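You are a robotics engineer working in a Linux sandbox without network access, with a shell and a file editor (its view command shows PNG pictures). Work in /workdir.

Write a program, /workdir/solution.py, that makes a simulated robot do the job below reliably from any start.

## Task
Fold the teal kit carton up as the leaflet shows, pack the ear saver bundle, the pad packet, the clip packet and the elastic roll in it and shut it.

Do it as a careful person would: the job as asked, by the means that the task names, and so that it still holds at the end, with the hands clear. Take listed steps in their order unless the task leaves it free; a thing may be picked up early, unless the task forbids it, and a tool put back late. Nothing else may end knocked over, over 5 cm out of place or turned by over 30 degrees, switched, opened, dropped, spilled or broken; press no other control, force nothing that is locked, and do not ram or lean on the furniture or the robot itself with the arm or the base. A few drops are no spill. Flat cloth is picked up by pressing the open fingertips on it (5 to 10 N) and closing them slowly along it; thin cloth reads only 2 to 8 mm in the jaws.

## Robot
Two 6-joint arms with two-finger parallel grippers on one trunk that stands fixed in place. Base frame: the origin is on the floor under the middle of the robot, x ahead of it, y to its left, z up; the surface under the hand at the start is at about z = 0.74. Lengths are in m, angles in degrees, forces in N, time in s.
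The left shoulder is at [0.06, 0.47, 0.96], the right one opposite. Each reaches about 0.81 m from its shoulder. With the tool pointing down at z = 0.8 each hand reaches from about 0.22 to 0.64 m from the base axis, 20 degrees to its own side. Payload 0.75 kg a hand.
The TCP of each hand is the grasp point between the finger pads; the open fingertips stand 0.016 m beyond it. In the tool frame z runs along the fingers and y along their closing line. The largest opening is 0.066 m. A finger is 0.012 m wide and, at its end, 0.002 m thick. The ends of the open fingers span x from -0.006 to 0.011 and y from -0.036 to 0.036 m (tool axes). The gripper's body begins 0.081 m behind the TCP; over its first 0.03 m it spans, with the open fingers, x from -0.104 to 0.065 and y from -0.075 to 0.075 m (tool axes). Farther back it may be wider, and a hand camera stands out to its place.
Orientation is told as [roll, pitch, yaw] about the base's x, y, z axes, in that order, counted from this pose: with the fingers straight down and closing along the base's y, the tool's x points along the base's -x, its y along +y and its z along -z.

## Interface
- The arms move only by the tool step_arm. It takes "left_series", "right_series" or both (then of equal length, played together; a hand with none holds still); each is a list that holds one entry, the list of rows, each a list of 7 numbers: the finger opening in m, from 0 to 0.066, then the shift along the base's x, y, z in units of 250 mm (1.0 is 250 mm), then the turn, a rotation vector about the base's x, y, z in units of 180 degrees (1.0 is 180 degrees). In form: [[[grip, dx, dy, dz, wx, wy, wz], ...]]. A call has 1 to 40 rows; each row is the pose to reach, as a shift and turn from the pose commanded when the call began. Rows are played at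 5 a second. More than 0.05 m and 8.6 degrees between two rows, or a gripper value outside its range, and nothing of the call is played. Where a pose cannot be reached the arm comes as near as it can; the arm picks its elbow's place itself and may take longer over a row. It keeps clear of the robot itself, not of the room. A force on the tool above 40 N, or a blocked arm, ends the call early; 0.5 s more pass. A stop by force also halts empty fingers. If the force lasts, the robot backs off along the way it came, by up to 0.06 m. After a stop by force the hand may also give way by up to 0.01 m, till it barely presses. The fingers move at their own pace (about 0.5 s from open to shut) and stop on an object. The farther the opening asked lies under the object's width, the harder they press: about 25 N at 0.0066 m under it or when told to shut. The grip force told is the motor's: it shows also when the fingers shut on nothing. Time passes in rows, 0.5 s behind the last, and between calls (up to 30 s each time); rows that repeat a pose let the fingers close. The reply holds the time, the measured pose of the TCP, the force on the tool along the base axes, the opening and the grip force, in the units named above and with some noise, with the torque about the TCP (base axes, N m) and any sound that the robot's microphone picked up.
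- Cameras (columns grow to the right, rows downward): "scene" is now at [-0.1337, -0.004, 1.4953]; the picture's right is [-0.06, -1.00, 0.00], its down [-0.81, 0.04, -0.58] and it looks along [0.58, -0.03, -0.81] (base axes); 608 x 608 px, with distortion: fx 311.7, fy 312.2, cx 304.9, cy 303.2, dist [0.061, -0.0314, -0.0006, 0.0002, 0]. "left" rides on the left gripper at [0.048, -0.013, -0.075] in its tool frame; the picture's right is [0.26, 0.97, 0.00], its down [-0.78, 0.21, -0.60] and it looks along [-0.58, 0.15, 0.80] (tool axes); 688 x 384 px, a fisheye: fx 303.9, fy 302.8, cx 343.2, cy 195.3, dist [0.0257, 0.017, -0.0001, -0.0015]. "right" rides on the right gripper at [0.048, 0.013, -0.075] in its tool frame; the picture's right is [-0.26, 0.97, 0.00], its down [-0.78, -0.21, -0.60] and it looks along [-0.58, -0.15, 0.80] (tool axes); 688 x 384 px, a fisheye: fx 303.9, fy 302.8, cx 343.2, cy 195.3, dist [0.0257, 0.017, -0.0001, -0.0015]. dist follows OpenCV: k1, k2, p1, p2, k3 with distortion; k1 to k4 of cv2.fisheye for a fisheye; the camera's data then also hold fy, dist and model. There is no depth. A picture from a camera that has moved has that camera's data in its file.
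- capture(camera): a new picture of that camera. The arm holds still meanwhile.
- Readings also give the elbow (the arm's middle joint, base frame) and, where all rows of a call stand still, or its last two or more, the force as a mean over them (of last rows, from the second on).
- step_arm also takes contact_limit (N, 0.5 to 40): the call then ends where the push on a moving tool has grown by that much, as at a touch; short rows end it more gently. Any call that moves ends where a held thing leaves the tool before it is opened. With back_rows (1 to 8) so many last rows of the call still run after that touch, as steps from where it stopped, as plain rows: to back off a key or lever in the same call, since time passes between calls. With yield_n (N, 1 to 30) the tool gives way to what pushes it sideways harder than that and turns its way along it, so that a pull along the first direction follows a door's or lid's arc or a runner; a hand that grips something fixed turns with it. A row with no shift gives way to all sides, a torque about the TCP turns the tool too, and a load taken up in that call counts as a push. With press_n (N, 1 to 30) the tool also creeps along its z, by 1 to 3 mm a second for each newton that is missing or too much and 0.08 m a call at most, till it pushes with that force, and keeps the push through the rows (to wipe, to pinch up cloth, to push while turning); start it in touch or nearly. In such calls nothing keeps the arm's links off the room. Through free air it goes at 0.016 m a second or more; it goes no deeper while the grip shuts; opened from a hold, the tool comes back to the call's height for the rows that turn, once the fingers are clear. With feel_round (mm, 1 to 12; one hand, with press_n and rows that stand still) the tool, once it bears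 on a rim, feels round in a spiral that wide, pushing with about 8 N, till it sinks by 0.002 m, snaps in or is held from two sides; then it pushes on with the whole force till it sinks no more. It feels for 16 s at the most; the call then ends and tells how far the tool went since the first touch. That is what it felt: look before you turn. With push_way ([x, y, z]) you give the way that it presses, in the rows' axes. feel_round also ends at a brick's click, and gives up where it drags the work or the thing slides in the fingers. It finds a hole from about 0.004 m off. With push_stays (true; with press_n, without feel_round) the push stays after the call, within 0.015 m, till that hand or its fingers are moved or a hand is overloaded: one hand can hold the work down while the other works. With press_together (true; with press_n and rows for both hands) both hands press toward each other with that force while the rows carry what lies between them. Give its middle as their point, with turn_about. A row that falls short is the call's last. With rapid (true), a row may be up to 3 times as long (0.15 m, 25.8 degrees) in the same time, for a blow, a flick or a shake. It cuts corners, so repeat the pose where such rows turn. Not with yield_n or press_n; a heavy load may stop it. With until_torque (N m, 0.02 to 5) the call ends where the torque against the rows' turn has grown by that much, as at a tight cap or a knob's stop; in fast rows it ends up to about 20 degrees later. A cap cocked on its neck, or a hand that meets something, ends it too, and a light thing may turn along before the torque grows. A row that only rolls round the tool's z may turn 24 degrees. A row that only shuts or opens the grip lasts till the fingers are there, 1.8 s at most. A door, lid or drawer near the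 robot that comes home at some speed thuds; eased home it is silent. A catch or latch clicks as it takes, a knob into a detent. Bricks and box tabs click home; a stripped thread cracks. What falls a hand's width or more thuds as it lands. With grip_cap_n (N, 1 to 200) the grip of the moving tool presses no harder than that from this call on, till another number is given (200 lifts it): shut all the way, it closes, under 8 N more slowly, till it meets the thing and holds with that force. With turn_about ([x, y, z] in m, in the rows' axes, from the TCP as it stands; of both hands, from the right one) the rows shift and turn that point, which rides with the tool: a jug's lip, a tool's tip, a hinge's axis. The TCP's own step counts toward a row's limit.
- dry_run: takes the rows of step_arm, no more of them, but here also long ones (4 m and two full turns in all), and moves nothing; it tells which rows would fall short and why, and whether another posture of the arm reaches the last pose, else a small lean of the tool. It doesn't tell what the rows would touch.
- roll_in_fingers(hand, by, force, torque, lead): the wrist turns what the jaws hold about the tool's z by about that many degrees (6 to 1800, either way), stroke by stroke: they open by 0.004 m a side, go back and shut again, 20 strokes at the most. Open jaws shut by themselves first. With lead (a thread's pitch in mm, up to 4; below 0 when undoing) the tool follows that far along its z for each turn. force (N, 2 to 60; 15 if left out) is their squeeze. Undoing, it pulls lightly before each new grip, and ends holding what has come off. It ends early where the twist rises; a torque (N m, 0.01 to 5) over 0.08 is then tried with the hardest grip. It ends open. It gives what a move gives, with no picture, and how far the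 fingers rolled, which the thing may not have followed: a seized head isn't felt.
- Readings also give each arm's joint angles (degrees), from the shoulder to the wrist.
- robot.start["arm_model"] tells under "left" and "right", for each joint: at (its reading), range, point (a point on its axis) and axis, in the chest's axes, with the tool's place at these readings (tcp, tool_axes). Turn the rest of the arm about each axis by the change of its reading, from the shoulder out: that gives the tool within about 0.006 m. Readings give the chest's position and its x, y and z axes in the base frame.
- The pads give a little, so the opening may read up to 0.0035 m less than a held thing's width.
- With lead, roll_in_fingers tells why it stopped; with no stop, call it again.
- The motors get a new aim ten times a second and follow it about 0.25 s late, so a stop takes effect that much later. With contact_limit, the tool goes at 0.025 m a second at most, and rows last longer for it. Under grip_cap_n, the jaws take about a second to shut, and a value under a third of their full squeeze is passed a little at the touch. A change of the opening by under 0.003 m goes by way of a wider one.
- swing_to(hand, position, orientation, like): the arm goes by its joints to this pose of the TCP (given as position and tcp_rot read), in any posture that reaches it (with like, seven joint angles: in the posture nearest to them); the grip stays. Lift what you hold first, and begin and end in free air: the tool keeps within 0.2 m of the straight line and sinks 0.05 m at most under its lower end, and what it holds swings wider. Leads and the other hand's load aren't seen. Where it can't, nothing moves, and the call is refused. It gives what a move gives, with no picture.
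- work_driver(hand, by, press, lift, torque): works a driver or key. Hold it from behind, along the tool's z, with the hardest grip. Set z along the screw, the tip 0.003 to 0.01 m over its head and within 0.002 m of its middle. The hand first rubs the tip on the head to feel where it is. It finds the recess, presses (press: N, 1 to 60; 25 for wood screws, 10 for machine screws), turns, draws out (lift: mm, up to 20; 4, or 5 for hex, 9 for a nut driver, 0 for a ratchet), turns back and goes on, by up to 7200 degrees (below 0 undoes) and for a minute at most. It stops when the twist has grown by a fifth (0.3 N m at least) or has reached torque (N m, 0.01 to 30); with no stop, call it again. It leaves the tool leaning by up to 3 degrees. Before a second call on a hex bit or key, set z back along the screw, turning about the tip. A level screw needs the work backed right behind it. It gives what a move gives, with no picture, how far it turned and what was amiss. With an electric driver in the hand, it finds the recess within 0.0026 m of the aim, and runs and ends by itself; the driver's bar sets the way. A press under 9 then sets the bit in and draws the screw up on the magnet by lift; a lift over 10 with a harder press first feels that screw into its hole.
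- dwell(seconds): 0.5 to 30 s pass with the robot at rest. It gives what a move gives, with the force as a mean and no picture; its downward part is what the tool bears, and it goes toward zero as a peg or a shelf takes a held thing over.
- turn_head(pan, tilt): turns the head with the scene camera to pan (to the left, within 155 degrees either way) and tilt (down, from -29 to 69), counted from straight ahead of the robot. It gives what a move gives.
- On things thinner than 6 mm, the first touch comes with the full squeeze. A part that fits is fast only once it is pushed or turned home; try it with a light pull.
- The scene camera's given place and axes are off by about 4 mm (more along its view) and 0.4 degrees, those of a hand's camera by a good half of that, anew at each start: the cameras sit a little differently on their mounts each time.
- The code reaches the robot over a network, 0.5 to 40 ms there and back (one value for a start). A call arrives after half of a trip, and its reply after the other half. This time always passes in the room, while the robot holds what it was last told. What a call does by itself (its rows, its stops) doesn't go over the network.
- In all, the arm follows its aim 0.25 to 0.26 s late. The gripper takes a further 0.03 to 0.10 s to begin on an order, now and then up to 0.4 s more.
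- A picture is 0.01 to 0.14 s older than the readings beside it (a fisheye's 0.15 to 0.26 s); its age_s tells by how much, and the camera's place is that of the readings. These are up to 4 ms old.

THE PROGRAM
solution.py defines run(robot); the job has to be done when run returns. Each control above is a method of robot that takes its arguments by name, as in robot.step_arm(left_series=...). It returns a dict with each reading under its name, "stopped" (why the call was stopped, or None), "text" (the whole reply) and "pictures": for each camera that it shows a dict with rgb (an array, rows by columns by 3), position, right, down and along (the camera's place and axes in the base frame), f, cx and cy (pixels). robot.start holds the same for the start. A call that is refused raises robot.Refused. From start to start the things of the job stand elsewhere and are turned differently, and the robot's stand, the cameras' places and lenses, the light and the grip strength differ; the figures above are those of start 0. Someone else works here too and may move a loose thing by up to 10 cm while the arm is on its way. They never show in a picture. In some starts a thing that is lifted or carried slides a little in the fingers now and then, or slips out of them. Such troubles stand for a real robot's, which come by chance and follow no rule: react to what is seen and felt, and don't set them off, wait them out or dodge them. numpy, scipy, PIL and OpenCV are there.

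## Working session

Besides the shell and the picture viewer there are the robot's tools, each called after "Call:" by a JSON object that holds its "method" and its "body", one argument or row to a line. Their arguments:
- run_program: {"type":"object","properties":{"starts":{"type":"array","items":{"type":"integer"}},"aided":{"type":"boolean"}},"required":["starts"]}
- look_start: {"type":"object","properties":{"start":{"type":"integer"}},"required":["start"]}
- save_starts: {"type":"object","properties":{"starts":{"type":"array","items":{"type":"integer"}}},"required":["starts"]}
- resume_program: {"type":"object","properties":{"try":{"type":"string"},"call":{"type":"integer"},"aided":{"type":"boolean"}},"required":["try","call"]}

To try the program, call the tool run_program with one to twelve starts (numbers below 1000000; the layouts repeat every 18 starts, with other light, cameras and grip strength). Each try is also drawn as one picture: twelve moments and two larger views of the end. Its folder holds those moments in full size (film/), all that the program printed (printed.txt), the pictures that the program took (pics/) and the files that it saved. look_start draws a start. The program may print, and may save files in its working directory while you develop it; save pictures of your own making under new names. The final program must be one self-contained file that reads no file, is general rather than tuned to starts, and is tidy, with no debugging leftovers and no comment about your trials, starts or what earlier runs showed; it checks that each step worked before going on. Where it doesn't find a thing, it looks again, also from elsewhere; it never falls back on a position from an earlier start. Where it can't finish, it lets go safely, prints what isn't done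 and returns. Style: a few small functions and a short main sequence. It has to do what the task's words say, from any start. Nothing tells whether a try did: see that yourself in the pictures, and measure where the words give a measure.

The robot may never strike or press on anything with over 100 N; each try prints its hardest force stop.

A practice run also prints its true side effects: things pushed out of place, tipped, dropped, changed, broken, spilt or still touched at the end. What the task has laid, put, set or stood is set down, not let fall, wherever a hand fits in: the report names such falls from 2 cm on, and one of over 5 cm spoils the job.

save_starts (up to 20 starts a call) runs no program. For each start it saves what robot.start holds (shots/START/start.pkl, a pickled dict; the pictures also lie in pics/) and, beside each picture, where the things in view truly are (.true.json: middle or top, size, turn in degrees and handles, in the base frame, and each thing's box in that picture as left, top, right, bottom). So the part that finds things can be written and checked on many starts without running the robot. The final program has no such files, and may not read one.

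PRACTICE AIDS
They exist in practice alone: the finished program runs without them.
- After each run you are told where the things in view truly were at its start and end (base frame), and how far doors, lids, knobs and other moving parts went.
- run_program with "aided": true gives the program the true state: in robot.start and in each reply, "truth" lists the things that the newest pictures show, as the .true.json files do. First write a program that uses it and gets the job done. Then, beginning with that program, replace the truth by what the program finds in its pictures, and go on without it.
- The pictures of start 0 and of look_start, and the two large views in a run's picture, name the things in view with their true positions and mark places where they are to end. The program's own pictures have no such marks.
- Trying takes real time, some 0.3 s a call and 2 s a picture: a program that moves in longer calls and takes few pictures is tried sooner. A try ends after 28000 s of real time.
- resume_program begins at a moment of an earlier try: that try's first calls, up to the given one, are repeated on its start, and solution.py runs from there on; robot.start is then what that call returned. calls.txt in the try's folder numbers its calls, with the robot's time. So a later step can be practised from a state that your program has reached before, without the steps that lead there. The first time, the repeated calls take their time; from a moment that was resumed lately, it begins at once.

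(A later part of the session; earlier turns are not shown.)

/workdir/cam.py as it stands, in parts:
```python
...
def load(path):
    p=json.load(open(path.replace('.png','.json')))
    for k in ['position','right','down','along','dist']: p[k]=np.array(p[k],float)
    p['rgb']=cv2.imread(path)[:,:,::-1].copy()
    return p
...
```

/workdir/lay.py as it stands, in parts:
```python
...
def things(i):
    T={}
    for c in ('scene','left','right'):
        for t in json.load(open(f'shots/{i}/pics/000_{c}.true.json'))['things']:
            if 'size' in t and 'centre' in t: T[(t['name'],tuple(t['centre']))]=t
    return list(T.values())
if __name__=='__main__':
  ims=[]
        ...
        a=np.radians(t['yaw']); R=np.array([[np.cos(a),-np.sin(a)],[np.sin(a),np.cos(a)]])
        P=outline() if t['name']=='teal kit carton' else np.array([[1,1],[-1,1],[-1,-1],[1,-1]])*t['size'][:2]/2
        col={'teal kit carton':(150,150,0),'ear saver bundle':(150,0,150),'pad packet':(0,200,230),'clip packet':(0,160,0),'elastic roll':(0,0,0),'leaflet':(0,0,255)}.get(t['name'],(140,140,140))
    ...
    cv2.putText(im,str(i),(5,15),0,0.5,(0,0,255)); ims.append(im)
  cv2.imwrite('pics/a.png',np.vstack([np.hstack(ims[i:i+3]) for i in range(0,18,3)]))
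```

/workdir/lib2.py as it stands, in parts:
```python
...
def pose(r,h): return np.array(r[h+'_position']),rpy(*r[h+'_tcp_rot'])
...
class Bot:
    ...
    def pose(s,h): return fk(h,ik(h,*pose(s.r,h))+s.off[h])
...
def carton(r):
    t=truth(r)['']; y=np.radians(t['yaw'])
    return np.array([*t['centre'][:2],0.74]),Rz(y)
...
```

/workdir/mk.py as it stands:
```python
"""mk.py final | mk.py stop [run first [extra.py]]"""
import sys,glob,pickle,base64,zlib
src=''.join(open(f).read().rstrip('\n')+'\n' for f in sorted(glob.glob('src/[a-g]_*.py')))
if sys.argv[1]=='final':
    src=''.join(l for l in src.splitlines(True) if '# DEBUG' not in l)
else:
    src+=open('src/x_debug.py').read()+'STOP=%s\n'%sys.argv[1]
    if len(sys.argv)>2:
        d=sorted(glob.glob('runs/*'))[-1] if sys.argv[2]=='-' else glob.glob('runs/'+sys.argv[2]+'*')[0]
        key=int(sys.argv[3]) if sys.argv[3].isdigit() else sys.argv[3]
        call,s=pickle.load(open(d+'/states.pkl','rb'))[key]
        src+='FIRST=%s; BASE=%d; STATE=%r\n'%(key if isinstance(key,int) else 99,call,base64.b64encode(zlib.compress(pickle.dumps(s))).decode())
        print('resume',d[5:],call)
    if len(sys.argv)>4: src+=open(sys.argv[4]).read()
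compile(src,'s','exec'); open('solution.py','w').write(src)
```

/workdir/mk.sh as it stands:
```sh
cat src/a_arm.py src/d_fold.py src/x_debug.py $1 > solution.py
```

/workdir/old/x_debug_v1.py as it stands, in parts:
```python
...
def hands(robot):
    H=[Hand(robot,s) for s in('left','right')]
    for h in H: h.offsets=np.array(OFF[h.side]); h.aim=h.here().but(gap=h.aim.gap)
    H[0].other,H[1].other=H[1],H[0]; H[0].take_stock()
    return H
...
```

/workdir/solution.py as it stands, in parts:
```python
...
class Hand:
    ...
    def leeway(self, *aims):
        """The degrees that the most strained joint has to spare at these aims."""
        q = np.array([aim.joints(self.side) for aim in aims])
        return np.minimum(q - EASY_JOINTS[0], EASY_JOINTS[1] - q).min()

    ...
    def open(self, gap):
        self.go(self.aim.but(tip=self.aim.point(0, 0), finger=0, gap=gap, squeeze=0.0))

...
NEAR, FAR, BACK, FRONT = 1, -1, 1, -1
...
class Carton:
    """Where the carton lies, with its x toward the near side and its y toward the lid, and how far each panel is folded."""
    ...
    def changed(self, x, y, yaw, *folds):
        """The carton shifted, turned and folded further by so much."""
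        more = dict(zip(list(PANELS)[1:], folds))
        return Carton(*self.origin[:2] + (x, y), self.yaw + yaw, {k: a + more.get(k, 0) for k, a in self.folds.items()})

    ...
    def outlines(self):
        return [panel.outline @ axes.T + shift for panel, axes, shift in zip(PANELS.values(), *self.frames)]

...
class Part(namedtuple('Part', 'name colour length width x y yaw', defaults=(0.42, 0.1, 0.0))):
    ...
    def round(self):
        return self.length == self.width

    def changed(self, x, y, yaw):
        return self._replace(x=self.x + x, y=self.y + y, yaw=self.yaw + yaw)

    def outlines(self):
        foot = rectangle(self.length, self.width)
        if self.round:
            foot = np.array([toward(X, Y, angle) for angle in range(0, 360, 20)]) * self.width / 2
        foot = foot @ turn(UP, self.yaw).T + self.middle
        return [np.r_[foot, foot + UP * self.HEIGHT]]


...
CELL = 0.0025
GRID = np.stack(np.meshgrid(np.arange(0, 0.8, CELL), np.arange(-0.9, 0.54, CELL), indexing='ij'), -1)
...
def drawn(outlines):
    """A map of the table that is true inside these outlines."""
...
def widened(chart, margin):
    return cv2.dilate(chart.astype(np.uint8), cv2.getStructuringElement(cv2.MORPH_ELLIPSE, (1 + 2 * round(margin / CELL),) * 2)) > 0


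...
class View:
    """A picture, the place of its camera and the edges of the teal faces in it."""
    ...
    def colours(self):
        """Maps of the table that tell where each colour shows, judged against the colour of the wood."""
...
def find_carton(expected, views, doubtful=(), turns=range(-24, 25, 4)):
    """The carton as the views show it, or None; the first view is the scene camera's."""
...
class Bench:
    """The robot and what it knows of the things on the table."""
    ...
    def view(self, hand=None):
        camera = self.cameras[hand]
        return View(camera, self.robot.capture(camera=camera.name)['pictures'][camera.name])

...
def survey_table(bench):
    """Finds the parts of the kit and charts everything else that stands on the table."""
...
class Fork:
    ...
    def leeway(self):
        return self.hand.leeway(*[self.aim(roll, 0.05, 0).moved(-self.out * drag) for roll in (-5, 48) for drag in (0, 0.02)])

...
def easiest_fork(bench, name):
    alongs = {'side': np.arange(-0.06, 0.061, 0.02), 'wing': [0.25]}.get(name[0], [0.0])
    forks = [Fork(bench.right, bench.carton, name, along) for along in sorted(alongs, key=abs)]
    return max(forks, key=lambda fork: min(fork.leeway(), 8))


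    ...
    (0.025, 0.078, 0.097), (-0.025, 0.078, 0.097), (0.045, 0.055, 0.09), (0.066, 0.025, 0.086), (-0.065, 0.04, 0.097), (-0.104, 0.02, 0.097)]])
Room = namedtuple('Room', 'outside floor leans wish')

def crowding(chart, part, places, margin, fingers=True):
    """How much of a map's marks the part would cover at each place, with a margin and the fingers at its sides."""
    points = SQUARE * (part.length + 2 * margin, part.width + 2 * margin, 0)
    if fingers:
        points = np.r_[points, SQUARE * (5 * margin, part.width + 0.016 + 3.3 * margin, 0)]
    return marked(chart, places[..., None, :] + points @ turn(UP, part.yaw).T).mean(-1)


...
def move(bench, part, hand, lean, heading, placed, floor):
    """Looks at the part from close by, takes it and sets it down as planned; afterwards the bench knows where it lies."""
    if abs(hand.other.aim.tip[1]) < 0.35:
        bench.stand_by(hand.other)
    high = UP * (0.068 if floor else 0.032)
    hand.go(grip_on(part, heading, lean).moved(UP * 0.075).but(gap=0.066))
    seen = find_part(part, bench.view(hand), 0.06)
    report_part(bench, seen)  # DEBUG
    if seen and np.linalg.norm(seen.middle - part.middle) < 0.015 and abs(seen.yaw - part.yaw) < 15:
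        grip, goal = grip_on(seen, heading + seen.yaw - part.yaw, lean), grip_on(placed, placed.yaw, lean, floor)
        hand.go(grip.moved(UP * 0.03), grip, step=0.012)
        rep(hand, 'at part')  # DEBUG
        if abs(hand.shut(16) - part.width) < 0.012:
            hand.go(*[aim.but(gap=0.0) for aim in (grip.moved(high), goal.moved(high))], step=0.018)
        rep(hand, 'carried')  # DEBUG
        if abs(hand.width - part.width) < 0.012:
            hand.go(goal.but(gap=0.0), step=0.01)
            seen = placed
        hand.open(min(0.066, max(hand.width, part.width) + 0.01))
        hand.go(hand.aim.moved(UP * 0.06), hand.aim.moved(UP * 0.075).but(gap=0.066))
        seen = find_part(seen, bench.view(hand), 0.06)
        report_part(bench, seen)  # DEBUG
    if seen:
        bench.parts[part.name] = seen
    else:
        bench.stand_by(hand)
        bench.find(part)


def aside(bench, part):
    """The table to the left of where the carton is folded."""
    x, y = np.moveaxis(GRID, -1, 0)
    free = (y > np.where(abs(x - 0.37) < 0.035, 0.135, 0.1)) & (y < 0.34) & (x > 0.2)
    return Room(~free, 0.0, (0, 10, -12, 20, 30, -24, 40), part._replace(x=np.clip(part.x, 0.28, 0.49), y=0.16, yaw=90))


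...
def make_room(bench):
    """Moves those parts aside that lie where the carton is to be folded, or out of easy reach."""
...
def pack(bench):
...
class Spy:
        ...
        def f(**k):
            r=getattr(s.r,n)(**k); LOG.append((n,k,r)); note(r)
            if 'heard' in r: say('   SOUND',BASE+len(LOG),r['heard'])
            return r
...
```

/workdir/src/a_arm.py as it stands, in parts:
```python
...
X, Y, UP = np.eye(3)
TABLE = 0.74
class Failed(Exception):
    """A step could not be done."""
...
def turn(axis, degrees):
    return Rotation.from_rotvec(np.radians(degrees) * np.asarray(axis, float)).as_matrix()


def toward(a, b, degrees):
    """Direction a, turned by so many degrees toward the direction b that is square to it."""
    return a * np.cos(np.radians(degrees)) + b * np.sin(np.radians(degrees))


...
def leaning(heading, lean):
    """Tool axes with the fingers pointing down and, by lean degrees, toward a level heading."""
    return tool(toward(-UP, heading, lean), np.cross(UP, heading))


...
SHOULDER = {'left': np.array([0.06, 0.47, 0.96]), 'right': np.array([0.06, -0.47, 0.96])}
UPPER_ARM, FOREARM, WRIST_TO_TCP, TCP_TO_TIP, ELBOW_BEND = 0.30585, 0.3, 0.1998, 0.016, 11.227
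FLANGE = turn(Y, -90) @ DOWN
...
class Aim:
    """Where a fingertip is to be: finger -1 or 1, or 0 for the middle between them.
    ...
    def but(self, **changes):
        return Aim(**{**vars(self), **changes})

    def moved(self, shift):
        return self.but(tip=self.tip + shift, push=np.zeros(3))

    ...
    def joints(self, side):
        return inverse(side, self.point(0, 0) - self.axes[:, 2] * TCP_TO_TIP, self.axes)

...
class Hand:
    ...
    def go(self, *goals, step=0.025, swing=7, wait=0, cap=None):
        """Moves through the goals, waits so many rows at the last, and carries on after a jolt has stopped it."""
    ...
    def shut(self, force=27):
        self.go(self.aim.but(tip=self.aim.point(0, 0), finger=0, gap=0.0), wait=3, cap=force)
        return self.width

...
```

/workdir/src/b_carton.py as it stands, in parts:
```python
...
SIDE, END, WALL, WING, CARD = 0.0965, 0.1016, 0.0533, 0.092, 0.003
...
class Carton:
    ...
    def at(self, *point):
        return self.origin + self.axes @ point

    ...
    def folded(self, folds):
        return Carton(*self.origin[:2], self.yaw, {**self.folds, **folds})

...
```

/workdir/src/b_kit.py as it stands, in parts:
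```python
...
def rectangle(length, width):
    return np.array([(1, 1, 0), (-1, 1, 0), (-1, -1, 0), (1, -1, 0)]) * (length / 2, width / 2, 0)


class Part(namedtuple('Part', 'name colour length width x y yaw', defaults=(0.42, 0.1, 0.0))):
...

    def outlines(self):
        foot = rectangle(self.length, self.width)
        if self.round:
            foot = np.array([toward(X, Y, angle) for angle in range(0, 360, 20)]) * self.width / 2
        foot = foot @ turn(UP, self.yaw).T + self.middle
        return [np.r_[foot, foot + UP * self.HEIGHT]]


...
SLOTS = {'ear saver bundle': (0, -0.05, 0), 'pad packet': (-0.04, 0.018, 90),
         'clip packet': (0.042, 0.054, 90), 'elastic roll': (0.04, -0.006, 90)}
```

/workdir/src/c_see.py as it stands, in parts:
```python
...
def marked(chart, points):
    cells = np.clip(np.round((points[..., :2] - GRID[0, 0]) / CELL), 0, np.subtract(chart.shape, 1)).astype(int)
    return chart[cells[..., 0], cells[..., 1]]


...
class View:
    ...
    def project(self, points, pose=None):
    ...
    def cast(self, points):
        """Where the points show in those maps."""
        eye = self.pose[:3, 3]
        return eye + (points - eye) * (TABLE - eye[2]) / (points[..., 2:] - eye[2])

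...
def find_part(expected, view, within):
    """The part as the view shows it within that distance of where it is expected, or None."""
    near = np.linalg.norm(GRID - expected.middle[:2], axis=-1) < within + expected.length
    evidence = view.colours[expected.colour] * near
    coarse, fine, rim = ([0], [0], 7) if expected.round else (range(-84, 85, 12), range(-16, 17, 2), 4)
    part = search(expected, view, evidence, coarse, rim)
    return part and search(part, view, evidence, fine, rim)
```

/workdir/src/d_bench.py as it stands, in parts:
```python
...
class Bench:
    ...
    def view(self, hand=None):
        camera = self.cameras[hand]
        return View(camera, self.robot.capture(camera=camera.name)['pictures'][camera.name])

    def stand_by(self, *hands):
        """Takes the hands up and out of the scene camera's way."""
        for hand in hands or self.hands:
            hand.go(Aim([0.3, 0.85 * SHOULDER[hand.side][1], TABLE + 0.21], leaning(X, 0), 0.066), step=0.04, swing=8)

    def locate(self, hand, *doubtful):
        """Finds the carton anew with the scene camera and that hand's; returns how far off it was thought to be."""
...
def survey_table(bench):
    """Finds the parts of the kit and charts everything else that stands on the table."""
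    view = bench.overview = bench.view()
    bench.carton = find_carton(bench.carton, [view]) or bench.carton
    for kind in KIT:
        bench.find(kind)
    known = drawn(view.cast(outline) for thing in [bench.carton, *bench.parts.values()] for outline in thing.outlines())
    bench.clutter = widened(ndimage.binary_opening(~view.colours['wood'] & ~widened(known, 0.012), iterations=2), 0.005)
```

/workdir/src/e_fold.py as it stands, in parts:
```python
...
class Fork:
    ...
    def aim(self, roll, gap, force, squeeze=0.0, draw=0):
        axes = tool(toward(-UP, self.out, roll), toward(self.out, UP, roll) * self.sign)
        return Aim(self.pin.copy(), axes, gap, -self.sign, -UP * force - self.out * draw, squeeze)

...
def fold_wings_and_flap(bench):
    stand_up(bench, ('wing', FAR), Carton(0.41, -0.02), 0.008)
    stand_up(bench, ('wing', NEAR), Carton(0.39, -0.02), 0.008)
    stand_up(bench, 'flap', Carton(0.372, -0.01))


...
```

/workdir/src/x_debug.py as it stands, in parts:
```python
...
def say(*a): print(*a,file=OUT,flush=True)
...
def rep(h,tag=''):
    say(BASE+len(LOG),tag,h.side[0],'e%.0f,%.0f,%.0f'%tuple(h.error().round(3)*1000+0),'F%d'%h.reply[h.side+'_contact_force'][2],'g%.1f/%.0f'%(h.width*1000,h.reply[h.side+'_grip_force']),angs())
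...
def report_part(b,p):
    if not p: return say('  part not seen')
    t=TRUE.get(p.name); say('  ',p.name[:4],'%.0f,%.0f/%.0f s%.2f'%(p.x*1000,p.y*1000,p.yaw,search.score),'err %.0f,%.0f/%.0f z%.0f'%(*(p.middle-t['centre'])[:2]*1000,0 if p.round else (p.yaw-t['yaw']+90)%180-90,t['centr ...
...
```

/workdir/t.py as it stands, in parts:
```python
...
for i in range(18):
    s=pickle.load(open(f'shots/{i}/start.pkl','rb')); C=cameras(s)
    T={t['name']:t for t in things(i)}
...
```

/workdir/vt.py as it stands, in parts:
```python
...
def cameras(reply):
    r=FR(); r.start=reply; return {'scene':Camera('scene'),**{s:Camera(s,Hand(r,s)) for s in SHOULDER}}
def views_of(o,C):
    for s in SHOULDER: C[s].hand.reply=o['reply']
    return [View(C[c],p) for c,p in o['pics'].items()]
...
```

```bash
cd /workdir; cat > pt.py <<'E'
import sys,time,pickle
G={'__name__':'dry'}; exec(compile(open('solution.py').read(),'solution.py','exec'),G); globals().update({k:v for k,v in G.items() if k!='__name__'})
from lay import things
class FR: pass
ims=[]; rng=np.random.default_rng(int(sys.argv[1]) if len(sys.argv)>1 else 0)
G['say']=lambda*a:0
for i in range(18):
    r=FR(); r.start=s=pickle.load(open(f'shots/{i}/start.pkl','rb')); b=Bench(r); T={t['name']:t for t in things(i)}
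    v=View(b.cameras[None],s['pictures']['scene']); t=T['teal kit carton']; b.carton=Carton(*t['centre'][:2],t['yaw']%360)
    c=find_carton(Carton(.4,-.2),[v],turns=range(-90,91,4)); v.pose[:3,3]+=b.carton.origin-c.origin; del v.colours
    arm=widened(ndimage.binary_opening(v.colours['black'],iterations=1),0.022)&(GRID[...,0]>0.36); v.colours['wood']|=arm
    b.view=lambda h=None:v
    def find(k): t=T[k.name]; b.parts[k.name]=k._replace(x=t['centre'][0],y=t['centre'][1],yaw=t['yaw'])
    b.find=find; b.stand_by=lambda*a:None
    survey_table(b); o=[]
    im=np.full((*GRID.shape[:2],3),255,'uint8'); im[b.clutter]=170; im[drawn(b.carton.outlines())]=(230,230,150)
    def dr(p,col,w): cv2.polylines(im,[np.int32((p.outlines()[0][:,:2]-GRID[0,0])[:,::-1]/CELL)],1,col,w)
    COL=dict(zip(b.parts,[(200,0,200),(0,200,230),(0,160,0),(0,0,0)]))
    for p in b.parts.values(): dr(p,COL[p.name],1)
    def mv(b,part,hand,lean,heading,placed,floor):
        o.append('%s:%s%d'%(part.name[:3],hand.side[0],lean)+('*' if floor else '')); b.parts[part.name]=placed.changed(*rng.normal(0,1,3)*(.0015,.0015,2))
    G['move']=mv; t0=time.time()
    lw=[easiest_fork(b,('side',k)) for k in (NEAR,FAR)]
    try:
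        make_room(b)
        for p in b.parts.values(): im[drawn(p.outlines())]=COL[p.name]
        b.carton=Carton(.372,-.01); pack(b)
        for p in b.parts.values(): dr(p.changed(0,-.15,0),COL[p.name],2)
    except Failed as e: o.append(str(e))
    print(i,' '.join(o),'| %.1fs'%(time.time()-t0),[(round(f.leeway()),round(f.crease_point[1],2).item()) for f in lw])
    ims.append(im[60:280,230:510][::-1,::-1])
cv2.imwrite('pics/a.png',np.vstack([np.hstack(ims[i:i+6]) for i in range(0,18,6)]))
E
python3 pt.py
```

```text
0 ear:l0 no way to move the pad packet aside | 0.4s [(13, 0.0), (9, 0.0)]
1 ela:l10 cli:l0 ear:l10 no way to move the pad packet aside | 1.7s [(5, -0.06), (11, -0.06)]
2 ela:l30 ear:l0 cli:l10 pad:l30 ear:l10* pad:l10* cli:l10* ela:l0 ela:l0 ela:l0 ela:l0 ela:l0 ela:l0 ela:l0 ela:l0 ela:l0 ela:l0 ela:l0 ela:l0 ela:l0 ela:l0 ela:l0 ela:l0 ela:l0 the parts would not go in | 14.1s [(15, 0.0), (12, 0.0)]
3 ela:l0 pad:l20 no way to move the ear saver bundle aside | 0.9s [(10, -0.02), (15, 0.0)]
4 pad:l30 cli:l0 ela:l0 ear:l10* pad:l10* cli:l10* ela:l0 ela:l0 ela:l0 ela:l0 ela:l0 ela:l0 ela:l0 ela:l0 ela:l0 ela:l0 ela:l0 ela:l0 ela:l0 ela:l0 ela:l0 ela:l0 ela:l0 the parts would not go in | 15.1s [(13, 0.0), (20, 0.0)]
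5 ela:l10 pad:l30 cli:r30 ear:l0 ear:l10* pad:l10* cli:l10* ela:l0 ela:l0 ela:l0 ela:l0 ela:l0 ela:l0 ela:l0 ela:l0 ela:l0 ela:l0 ela:l0 ela:l0 ela:l0 ela:l0 ela:l0 ela:l0 ela:l0 the parts would not go in | 16.2s [(4, -0.06), (8, -0.02)]
6 ela:l30 no way to move the ear saver bundle aside | 0.6s [(17, 0.0), (20, 0.0)]
7 ela:l0 ear:l10* pad:l10* cli:l10* ela:l0 ela:l0 ela:l0 ela:l0 ela:l0 ela:l0 ela:l0 ela:l0 ela:l0 ela:l0 ela:l0 ela:l0 ela:l0 ela:l0 ela:l0 ela:l0 ela:l0 the parts would not go in | 16.2s [(12, 0.0), (12, 0.0)]
8 ear:l0 ela:l20 cli:l30 pad:l0 cli:l0 cli:l0 cli:l0 cli:l0 cli:l0 cli:l0 cli:l0 cli:l0 cli:l0 cli:l0 cli:l0 cli:l0 the parts would not be moved aside | 5.5s [(10, 0.0), (3, 0.02)]
9 ela:l20 ear:l0 cli:l-12 pad:l0 ear:l10* pad:l10* cli:l10* ela:l0 ela:l0 ela:l0 ela:l0 ela:l0 ela:l0 ela:l0 ela:l0 ela:l0 ela:l0 ela:l0 ela:l0 ela:l0 ela:l0 ela:l0 ela:l0 ela:l0 the parts would not go in | 17.7s [(17, 0.0), (19, 0.0)]
10 ela:l30 cli:l40 ear:l0 ear:l10* pad:l10* cli:l10* ela:l0 ela:l0 ela:l0 ela:l0 ela:l0 ela:l0 ela:l0 ela:l0 ela:l0 ela:l0 ela:l0 ela:l0 ela:l0 ela:l0 ela:l0 ela:l0 ela:l0 the parts would not go in | 17.3s [(16, 0.0), (18, 0.0)]
11 ela:l0 ear:l0 cli:l-12 no way to move the pad packet aside | 1.2s [(8, -0.06), (13, 0.0)]
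12 ela:l30 cli:r30 ear:l0 pad:l0 ear:l10* pad:l10* cli:l10* ela:l0 ela:l0 ela:l0 ela:l0 ela:l0 ela:l0 ela:l0 ela:l0 ela:l0 ela:l0 ela:l0 ela:l0 ela:l0 ela:l0 ela:l0 ela:l0 ela:l0 the parts would not go in | 15.0s [(10, 0.0), (6, 0.04)]
13 cli:r40 ela:l0 ear:l0 no way to move the pad packet aside | 1.9s [(11, -0.02), (17, 0.0)]
14 ela:l0 ear:l0 cli:l0 no way to move the pad packet aside | 1.5s [(6, 0.06), (7, 0.06)]
15 ela:r30 pad:l10 ear:l0 no way to move the clip packet aside | 1.2s [(5, -0.06), (11, 0.0)]
16 ela:l0 ear:l0 ear:l10* pad:l10* cli:l10* ela:l0 ela:l0 ela:l0 ela:l0 ela:l0 ela:l0 ela:l0 ela:l0 ela:l0 ela:l0 ela:l0 ela:l0 ela:l0 ela:l0 ela:l0 ela:l0 ela:l0 the parts would not go in | 16.1s [(18, 0.0), (23, 0.0)]
17 cli:l0 ear:l-24 ear:l10* pad:l10* cli:l10* ela:l0 ela:l0 ela:l0 ela:l0 ela:l0 ela:l0 ela:l0 ela:l0 ela:l0 ela:l0 ela:l0 ela:l0 ela:l0 ela:l0 ela:l0 ela:l0 ela:l0 the parts would not go in | 16.8s [(19, 0.0), (24, 0.0)]
```

View /workdir/pics/a.png

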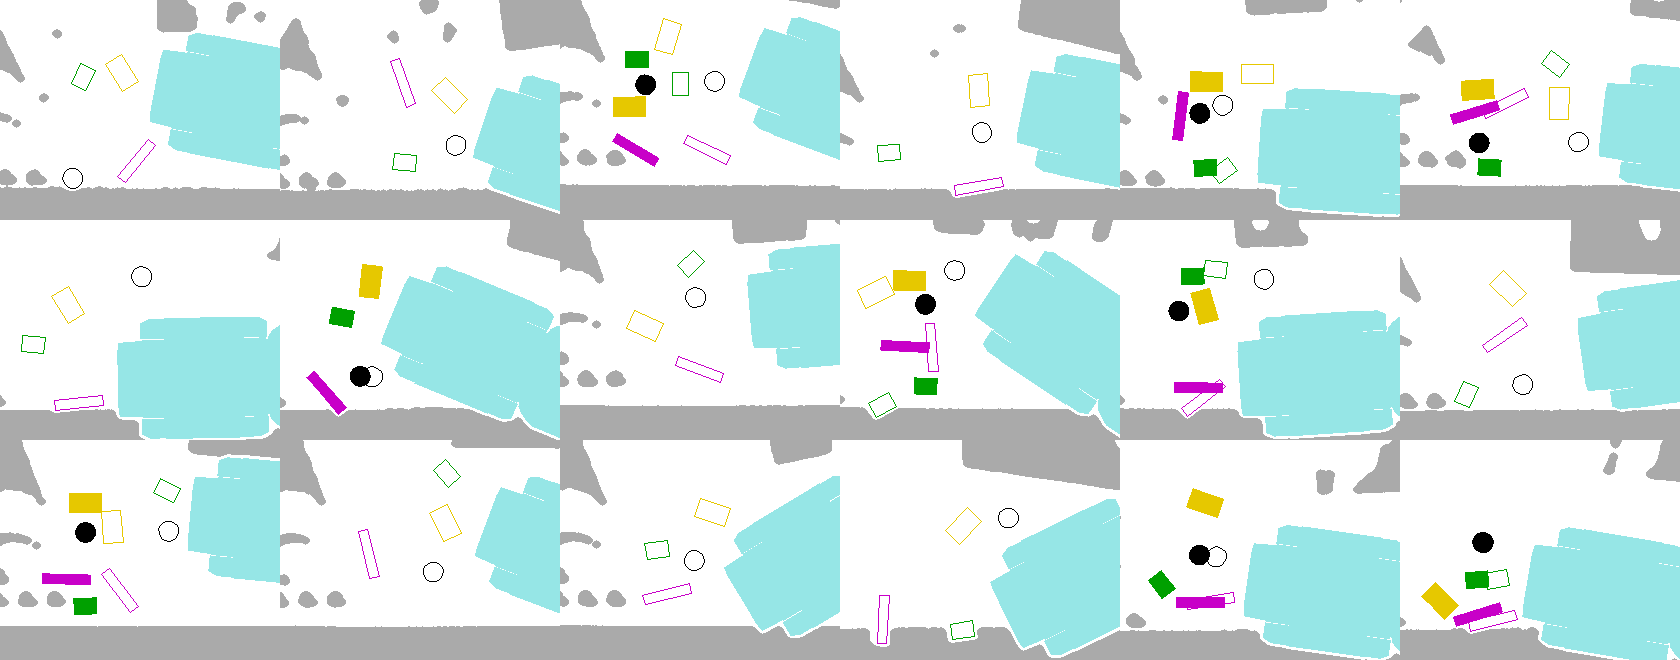

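```bash
cd /workdir; cat > t.py <<'E'
exec(open('vt.py').read())
L=pickle.load(open('looks.pkl','rb'))
OFF={'left':[0.84,-0.27,0.21,-1.79,1.38,1.02],'right':[1.4,0.0,0.1,-2.74,-0.84,0.5]}
c=[]
for o in L:
    if 'start7' not in o['run']: continue
    C=cameras(o['reply'])
    for s in OFF: C[s].hand.offsets=np.array(OFF[s])
    for v in views_of(o,C):
        if v.camera.hand:
            P=np.array([[.2,y,.8] for y in np.arange(-.5,.5,.05)]); px=v.project(P); ok=(px>(30,10)).all(1)&(px<(660,375)).all(1)
            if ok.sum()>3: c.append((ok.sum()+20*v.gap,v,o['run'],o['call']))
c.sort(key=lambda t:-t[0]); ims=[]
for n,v,r,k in c[:12:3]:
    im=((v.rgb[:,:,::-1]/255)**.5*255).astype('uint8').copy(); print(r,k,v.pose[:3,3])
    for z,col in((.77,(0,0,255)),(.8,(0,255,0)),(.83,(255,0,0))):
        x=-.134+.362*(1.495-z)/.755
        for u,w in v.project(np.array([[x,y,z] for y in np.arange(-.6,.6,.02)])): cv2.circle(im,(int(u),int(w)),1,col,-1)
    ims.append(im[::-1,::-1])
cv2.imwrite('pics/a.png',np.vstack([np.hstack(ims[:2]),np.hstack(ims[2:4])]))
E
python3 t.py
```

```text
005_start7 61 [ 0.39 -0.13  0.96]
017_start7 2 [ 0.3  -0.29  1.04]
047_start7 4 [ 0.27 -0.27  0.87]
051_start7 35 [ 0.26 -0.27  0.87]
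```

View /workdir/pics/a.png

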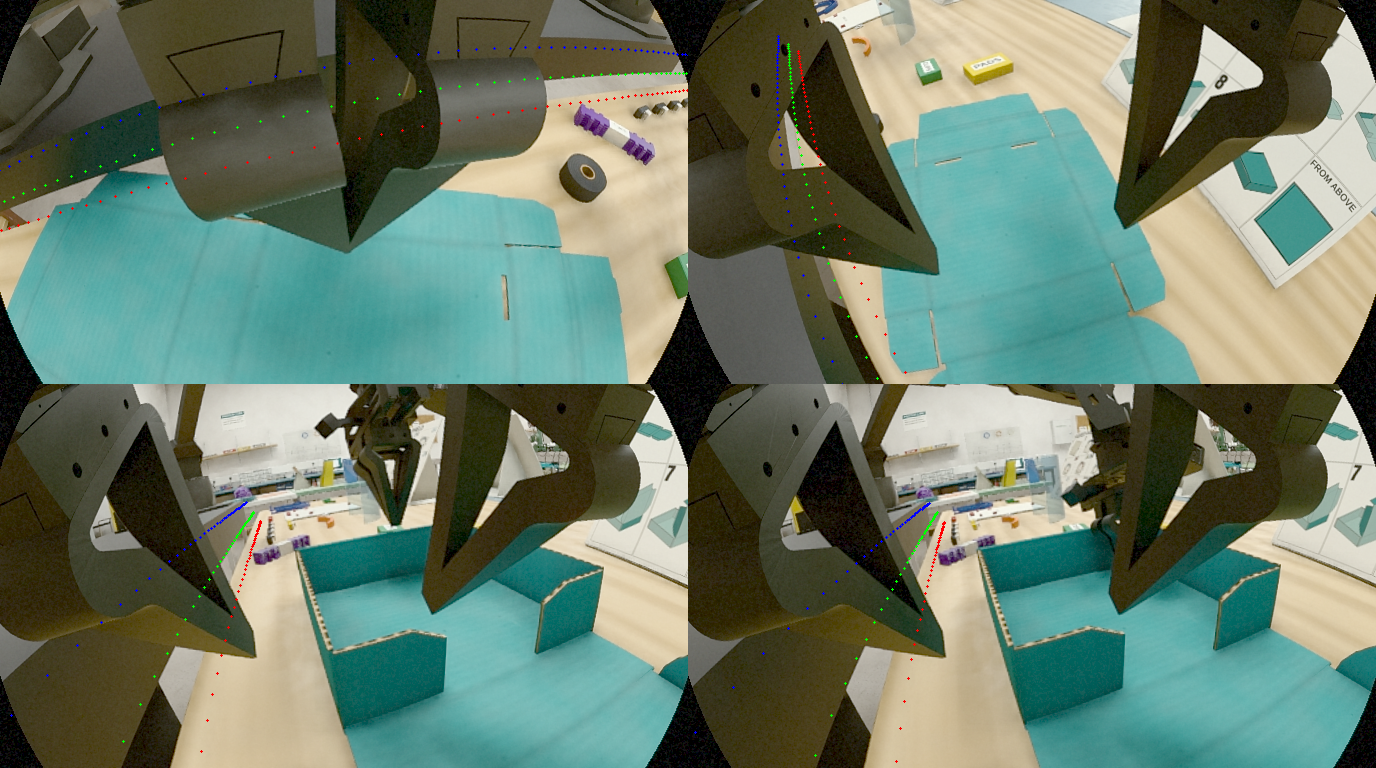

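```bash
cd /workdir; cat > src/f_pack.py <<'E'


# ---------------------------------------------------------------- moving the parts

SQUARE = np.stack(np.meshgrid(np.linspace(-0.5, 0.5, 11), np.linspace(-0.5, 0.5, 9), 0), -1).reshape(-1, 3)
HAND_CORNERS = np.array([(x, y * side, -z) for side in (-1, 1) for x, y, z in [
    (22, 50, 50), (-22, 50, 50), (22, 62, 75), (-22, 62, 75), (25, 78, 97), (-25, 78, 97),
    (45, 55, 90), (66, 25, 86), (-65, 40, 97), (-104, 20, 97)]]) / 1000
Room = namedtuple('Room', 'outside floor leans wish')


def crowding(chart, part, places, margin, fingers=True):
    """How much of a map's marks the part would cover at each place, with a margin and the fingers at its sides."""
    points = SQUARE * (part.length + 2 * margin, part.width + 2 * margin, 0)
    if fingers:
        points = np.r_[points, SQUARE * (5 * margin, part.width + 0.016 + 3.3 * margin, 0)]
    return marked(chart, places[..., None, :] + points @ turn(UP, part.yaw).T).mean(-1)


def others(bench, part):
    return drawn(other.outlines()[0] for other in bench.parts.values() if other.name != part.name)


def has_room(bench, places, corners):
    """Whether the hand stays clear of the robot's deck and of clutter, which may stand wherever the overview shows any."""
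    points = places[..., None, :] + corners
    on_deck = (points[..., 0] < DECK[0]) & (points[..., 2] < DECK[2])
    return ~(on_deck | marked(bench.clutter, points) & marked(bench.clutter, bench.overview.cast(points))).any(-1)


def grip_on(part, lean, roll=0.0):
    """The hand across the part, heading along its yaw."""
    gap = min(0.066, part.width + 0.02)
    height = 0.005 + abs(np.radians(roll)) * gap / 2.4
    return Aim(part.middle + UP * height, leaning(toward(X, Y, part.yaw), lean) @ turn(X, roll), gap)


def best_grip(bench, hand, part, lean):
    """The part, turned as that hand best takes it at that lean, and the hand's sideways lean; or None."""
    crowd, costs, most = others(bench, part), {}, np.degrees(0.008 / part.width)
    for turned in part.symmetries():
        for roll in (0, -most, most):
            grip = grip_on(turned, lean, roll)
            if hand.leeway(grip) > 0 and has_room(bench, grip.tip, HAND_CORNERS @ grip.axes.T):
                costs[turned, roll] = (abs(grip.joints(hand.side)[5]) + 10 * abs(roll) + 15000 * turned.width
                                       + 2000 * crowding(crowd, turned, part.middle, 0.008))
    return min(costs, key=costs.get, default=None)


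def best_place(bench, hand, part, lean, room):
    """The part as it would lie at the best free place in the room, or None."""
    places = np.pad(GRID[::2, ::2][~room.outside[::2, ::2]], [(0, 0), (0, 1)], constant_values=TABLE)
    crowd, costs = others(bench, part) | bench.clutter, {}
    for yaw in np.arange(-30, 136, 15) * (-1 if hand.side == 'left' else 1):
        turned = part._replace(yaw=yaw)
        free = places[has_room(bench, places, HAND_CORNERS * (1.15, 1.15, 1) @ grip_on(turned, lean).axes.T)]
        free = free[crowding(room.outside, turned, free, 0.01) + crowding(crowd, turned, free, 0.004 if room.floor else 0.007) == 0]
        for x, y, _ in free:
            costs[turned._replace(x=x, y=y)] = np.hypot(x - room.wish.x, y - room.wish.y) + 0.06 * abs(np.sin(np.radians(yaw - room.wish.yaw)))
    return next((placed for placed in sorted(costs, key=costs.get) if hand.leeway(grip_on(placed, lean)) > 2), None)


def plan_move(bench, part, room):
    for hand in bench.hands[:1] if room.floor else bench.hands:
        for lean in room.leans:
            grip = best_grip(bench, hand, part, lean)
            placed = grip and best_place(bench, hand, grip[0], lean, room)
            if placed:
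                return hand, *grip, lean, placed, room.floor
    return None


def move(bench, hand, part, roll, lean, placed, floor):
    """Looks at the part from close by, takes it and sets it down as planned; afterwards the bench knows where it lies."""
    say('move', part.name, hand.side, 'yaw %.0f roll %.0f lean %d to %.3f %.3f %d' % (part.yaw, roll, lean, *placed[4:]))  # DEBUG
    if abs(hand.other.aim.tip[1]) < 0.35:
        bench.stand_by(hand.other)
    hand.go(grip_on(part, lean, roll).moved(UP * 0.075).but(gap=0.066))
    seen = find_part(part, bench.view(hand), 0.06)
    report_part(bench, seen)  # DEBUG
    if seen and np.linalg.norm(seen.middle - part.middle) < 0.015 and abs(seen.yaw - part.yaw) < 15:
        grip, high = grip_on(seen, lean, roll), UP * (0.068 if floor else 0.032)
        goal = grip_on(placed, lean).but(tip=placed.middle + UP * (grip.tip[2] - TABLE + floor))
        hand.go(grip.moved(UP * 0.03), grip, step=0.012)
        rep(hand, 'at part')  # DEBUG
        if abs(hand.shut(16) - part.width) < 0.012:
            hand.go(*[aim.but(gap=0.0) for aim in (grip.moved(high), goal.moved(high))], step=0.018)
        rep(hand, 'carried')  # DEBUG
        if abs(hand.width - part.width) < 0.012:
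            hand.go(goal.but(gap=0.0), step=0.01)
            seen = placed
        hand.open(min(0.066, max(hand.width, part.width) + 0.01))
        hand.go(hand.aim.moved(UP * 0.06), hand.aim.moved(UP * 0.075).but(gap=0.066))
        seen = find_part(seen, bench.view(hand), 0.06)
        report_part(bench, seen)  # DEBUG
    if seen:
        bench.parts[part.name] = seen
    else:
        bench.stand_by(hand)
        bench.find(part)


def aside(part):
    """The table to the left of where the carton is folded."""
    x, y = np.moveaxis(GRID, -1, 0)
    free = (y > np.where(abs(x - 0.37) < 0.035, 0.135, 0.105)) & (y < 0.34) & (x > 0.2) & (x < 0.62)
    return Room(~free, 0.0, (0, 10, -12, 20, 30, -24, 40), part._replace(x=np.clip(part.x, 0.28, 0.48), y=0.16, yaw=90))


def inside(carton, part):
    across, along, yaw = SLOTS[part.name]
    x, y, _ = carton.at(across, along, 0)
    floor = drawn([carton.origin + rectangle(2 * SIDE - CARD, 2 * SIDE - 2 * CARD) @ carton.axes.T])
    return Room(~floor, CARD, (10, 18, 0), part._replace(x=x, y=y, yaw=carton.yaw + yaw))


def make_room(bench):
    """Moves those parts aside that lie where the carton is to be folded."""
    for _ in range(16):
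        waiting = [part for part in bench.parts.values() if crowding(aside(part).outside, part, part.middle, 0.005)]
        if not waiting:
            return bench.stand_by(bench.left)
        waiting.sort(key=lambda part: -np.linalg.norm(part.middle - SHOULDER['left']))
        plan = next(filter(None, (plan_move(bench, part, aside(part)) for part in waiting)), None)
        if not plan:
            break
        move(bench, *plan)
    raise Failed('the parts could not be moved aside')


def pack(bench):
    for _ in range(20):
        waiting = [part for part in bench.parts.values() if crowding(inside(bench.carton, part).outside, part, part.middle, 0.005, False)]
        if not waiting:
            return
        plan = next(filter(None, (plan_move(bench, part, room) for part in waiting for room in (inside(bench.carton, part), aside(part)))), None)
        if not plan:
            break
        move(bench, *plan)
        bench.locate(bench.left)
    raise Failed('the parts could not be put in')
E
python3 - <<'E'
s=open('src/b_kit.py').read()
s=s.replace('''    def outlines(self):''','''    def symmetries(self):
        """The same part, told with each yaw along which the hand can take it."""
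        across = self._replace(length=self.width, width=self.length, yaw=self.yaw + 90)
        return [part.changed(0, 0, yaw) for part in (self, across) if part.width < 0.06
                for yaw in range(0, 360, 20 if self.round else 180)]

    def outlines(self):''')
open('src/b_kit.py','w').write(s)
s=open('src/a_arm.py').read()
s=s.replace("UPPER_ARM, FOREARM,","DECK = np.array([0.187, 0, 0.842])\nUPPER_ARM, FOREARM,",1)
open('src/a_arm.py','w').write(s)
s=open('src/d_bench.py').read()
s=s.replace("""    bench.clutter = widened(ndimage.binary_opening(~view.colours['wood'] & ~widened(known, 0.012), iterations=2), 0.005)""",
"""    known |= GRID[..., 0] < view.cast(DECK)[0]
    bench.clutter = widened(ndimage.binary_opening(~view.colours['wood'] & ~widened(known, 0.012), iterations=2), 0.005)""")
open('src/d_bench.py','w').write(s)
s=open('pt.py').read()
s=s.replace("def mv(b,part,hand,lean,heading,placed,floor):","b.locate=lambda*a:0\n    def mv(b,hand,part,roll,lean,placed,floor):").replace("+('*' if floor else '')","+('r' if roll else '')+('x' if part.width>part.length else '')+('*' if floor else '')").replace("' '.join(o)","' '.join(o[:12]+o[12:][-1:])")
open('pt.py','w').write(s)
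E
python3 mk.py 99; python3 pt.py
```

```text
0 pad:l0r ear:l0 ear:l10* pad:l10* cli:l10* ela:l10* | 1.6s [(13, 0.0), (9, 0.0)]
1 pad:r30 ela:l0r ear:l0r cli:l0 ear:l10* pad:l10* cli:l10* ela:l10* | 5.7s [(5, -0.06), (11, -0.06)]
2 pad:l20r ela:l20 cli:l0 ear:l0 ear:l10* pad:l10* cli:l10* ela:l10* | 2.4s [(15, 0.0), (12, 0.0)]
3 pad:l0r ela:l0 ear:l0r ear:l10* pad:l10* cli:l10* ela:l0 ela:l0 ela:l0 ela:l0 ela:l0 ela:l0 the parts could not be put in | 21.9s [(10, -0.02), (15, 0.0)]
4 pad:l10r ela:l0 cli:l0 ear:l10* pad:l10* cli:l10* ela:l10* | 2.0s [(13, 0.0), (20, 0.0)]
5 cli:l30x pad:l10r ela:l0r ear:l0 ear:l10* pad:l10* cli:l10* ela:l10* | 2.6s [(4, -0.06), (8, -0.02)]
6 ela:l30 ear:l10r* pad:l10* cli:l10* ela:l10* | 1.4s [(17, 0.0), (20, 0.0)]
7 ela:l0 ear:l10* pad:l10* cli:l10* ela:l10* | 1.4s [(12, 0.0), (12, 0.0)]
8 cli:l30 ela:l0r ear:l0 pad:l0 ear:l10* pad:l10* cli:l10* ela:l10* | 2.1s [(10, 0.0), (3, 0.02)]
9 ela:l10r ear:l0 cli:l0r ear:l10* pad:l10* cli:l10* ela:l10* | 2.4s [(17, 0.0), (19, 0.0)]
10 ela:l30 cli:l0r ear:l0r ear:l10* pad:l10* cli:l10* ela:l0 ela:l0 ela:l0 ela:l0 ela:l0 ela:l0 the parts could not be put in | 22.6s [(16, 0.0), (18, 0.0)]
11 pad:l0r ear:l0 ela:l0 ear:l10* pad:l10* cli:l10* ela:l10* | 2.1s [(8, -0.06), (13, 0.0)]
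12 cli:r30 ela:l20 pad:l0 ear:l0 ear:l10* pad:l10* cli:l10* ela:l10* | 4.2s [(10, 0.0), (6, 0.04)]
13 cli:r40 ela:l0 ear:l0 the parts could not be moved aside | 10.6s [(11, -0.02), (17, 0.0)]
14 pad:l40r ela:l0 cli:l0 ear:l0 ear:l10* pad:l10* cli:l10* ela:l10* | 2.1s [(6, 0.06), (7, 0.06)]
15 ela:l30 pad:l0 cli:l0x ear:l0 ear:l10* pad:l10* cli:l10* ela:l0 ela:l0 ela:l0 ela:l0 ela:l0 the parts could not be put in | 23.8s [(5, -0.06), (11, 0.0)]
16 ela:l0 ear:l0 ear:l10* pad:l10* cli:l10* ela:l10* | 1.9s [(18, 0.0), (23, 0.0)]
17 cli:l0 ear:l0r ear:l10* pad:l10* cli:l10* ela:l0 ela:l0 ela:l0 ela:l0 ela:l0 ela:l0 ela:l0 the parts could not be put in | 23.9s [(19, 0.0), (24, 0.0)]
```

View /workdir/pics/a.png

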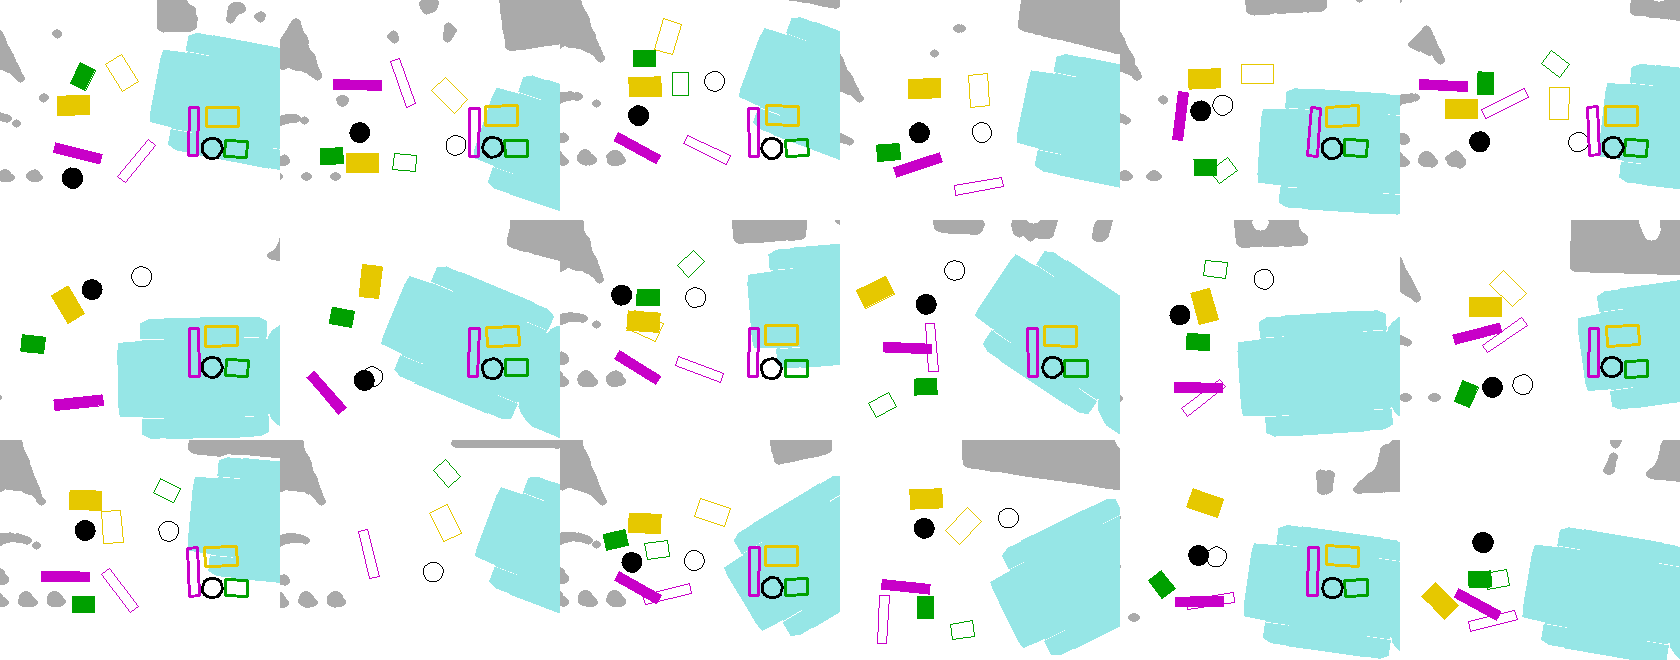

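```bash
cd /workdir; python3 - <<'E'
s=open('src/f_pack.py').read()
s=s.replace("Room = namedtuple('Room', 'outside floor leans wish')","Room = namedtuple('Room', 'hand outside wish floor leans', defaults=(0.0, (0, 10, -12, 20, 30, -24, 40)))")
a=s.index('def best_place('); b=s.index('def move(')
s=s[:a]+'''def best_place(bench, part, lean, room):
    """The part as it would lie at the best free place in the room, or None."""
    stride = 1 if room.floor else 2
    places = np.pad(GRID[::stride, ::stride][~room.outside[::stride, ::stride]], [(0, 0), (0, 1)], constant_values=TABLE)
    crowd, costs = others(bench, part) | bench.clutter, {}
    for yaw in np.arange(-30, 136, 15) * (-1 if room.hand is bench.left else 1):
        turned = part._replace(yaw=yaw)
        free = places[has_room(bench, places, HAND_CORNERS * (1.15, 1.15, 1) @ grip_on(turned, lean).axes.T)]
        free = free[crowding(room.outside, turned, free, 0.01) == 0]
        free = free[crowding(crowd, turned, free, 0.001 if room.floor else 0.005) == 0]
        cost = np.linalg.norm(free - room.wish.middle, axis=1) + crowding(crowd, turned, free, 0.008) / 4
        for (x, y, _), value in zip(free, cost + 0.08 * abs(np.sin(np.radians(yaw - room.wish.yaw)))):
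            costs[turned._replace(x=x, y=y)] = value
    return next((placed for placed in sorted(costs, key=costs.get) if room.hand.leeway(grip_on(placed, lean)) > 1), None)


def plan_move(bench, parts, rooms):
    """The first move that can be made of one of these parts into one of these rooms."""
    for part, room in ((part, room(bench, part)) for part in parts for room in rooms):
        for lean in room.leans:
            grip = best_grip(bench, room.hand, part, lean)
            placed = grip and best_place(bench, grip[0], lean, room)
            if placed:
                return room.hand, *grip, lean, placed, room.floor
    raise Failed(f'there is no way to move the {parts[0].name}')


'''+s[b:]
a=s.index('def aside(')
s=s[:a]+'''def halfway(bench, part):
    """The table between the hands."""
    return Room(bench.right, ~drawn([rectangle(0.26, 0.22) + (0.35, 0.1, 0)]), part._replace(x=0.32, y=0.1, yaw=90))


def aside(bench, part):
    """The table to the left of where the carton is folded."""
    x, y = np.moveaxis(GRID, -1, 0)
    free = (y > np.where(abs(x - 0.37) < 0.035, 0.135, 0.105)) & (y < 0.4) & (x < 0.62)
    return Room(bench.left, ~free, part._replace(x=np.clip(part.x, 0.28, 0.48), y=0.16, yaw=90))


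def inside(bench, part):
    carton, (across, along, yaw) = bench.carton, SLOTS[part.name]
    x, y, _ = carton.at(across, along, 0)
    floor = drawn([carton.origin + rectangle(2 * SIDE - CARD, 2 * SIDE - 2 * CARD) @ carton.axes.T])
    return Room(bench.left, ~floor, part._replace(x=x, y=y, yaw=carton.yaw + yaw), CARD, (12, 18, 0))


def make_room(bench):
    """Moves those parts aside that lie where the carton is to be folded."""
    for _ in range(16):
        waiting = [part for part in bench.parts.values() if crowding(aside(bench, part).outside, part, part.middle, 0.005)]
        if not waiting:
            return bench.stand_by(bench.left)
        waiting.sort(key=lambda part: -np.linalg.norm(part.middle - SHOULDER['left']))
        move(bench, *plan_move(bench, waiting, (aside, halfway)))
    raise Failed('the parts could not be moved aside')


def pack(bench):
    for _ in range(20):
        waiting = [part for part in bench.parts.values() if crowding(inside(bench, part).outside, part, part.middle, 0.005, False)]
        if not waiting:
            return
        move(bench, *plan_move(bench, waiting, (inside, aside, halfway)))
        bench.locate(bench.left)
    raise Failed('the parts could not be put in')
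'''
open('src/f_pack.py','w').write(s)
s=open('src/e_fold.py').read()
s=s.replace("Carton(0.372, -0.01)","Carton(0.372, -0.005)")
open('src/e_fold.py','w').write(s)
E
sed -i 's/Carton(.372,-.01)/Carton(.372,-.005)/' pt.py; python3 mk.py 99; python3 pt.py | cut -d'[' -f1; python3 pt.py 1 | grep -v "ela:l1[28]r\?\* |" | cut -d'[' -f1
```

```text
0 pad:l0r ear:l0 ear:l12* pad:l12* cli:l12* ela:l12* | 3.3s 
1 pad:r10 ela:l0r ear:l0r pad:l0 cli:l0 ear:l12* pad:l12* cli:l12* ela:l12* | 5.3s 
2 pad:l20r ela:l20 cli:l0 ear:l0 ear:l12* pad:l12* cli:l12* ela:l12* | 4.1s 
3 pad:l0r ela:l0 ear:l0r ear:l12* pad:l12* cli:l12* ela:l12* | 3.8s 
4 pad:l10r ela:l0 cli:l0 ear:l12* pad:l12* cli:l12* ela:l12* | 4.0s 
5 cli:l30x pad:l10r ela:l0r ear:l0 ear:l12* pad:l12* cli:l12* ela:l12* | 4.5s 
6 ela:l30 ear:l12r* pad:l12* cli:l12* ela:l12* | 3.1s 
7 ela:l0 ear:l12* pad:l12* cli:l12* ela:l12* | 3.2s 
8 cli:l30 ela:l0r ear:l0 pad:l0 ear:l12* pad:l12* cli:l12* ela:l12* | 4.1s 
9 ela:l10r ear:l0 ear:l12* pad:l12* cli:l12r* ela:l12* | 3.8s 
10 ela:l30 cli:l0r ear:l0r ear:l12* pad:l12* cli:l12* ela:l12* | 4.3s 
11 pad:l0r ear:l0 ela:l0 ear:l12* pad:l12* cli:l12* ela:l12* | 3.8s 
12 cli:r20r ela:l20 pad:l0 ear:l0 cli:l0 ear:l12* pad:l12r* cli:l12* ela:l12* | 4.2s 
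13 cli:r40 pad:r20 ela:l0 pad:l0 ear:l0 cli:l0 ear:l12* pad:l12* cli:l12* ela:l12* | 5.5s 
14 pad:l40r ela:l0 cli:l0 ear:l0 ear:l12* pad:l12* cli:l12* ela:l12* | 3.9s 
15 ela:l30 pad:l0 cli:l0x ear:l12* pad:l12* cli:l12* ela:l12* | 4.2s 
16 ela:l0 ear:l0 ear:l12* pad:l12* cli:l12* ela:l12* | 3.6s 
17 cli:l0 ear:l0r ear:l12* pad:l12* cli:l12* ela:l12* | 3.6s 
```

```bash
cd /workdir; python3 mk.py 6
```

```text
(no output)
```

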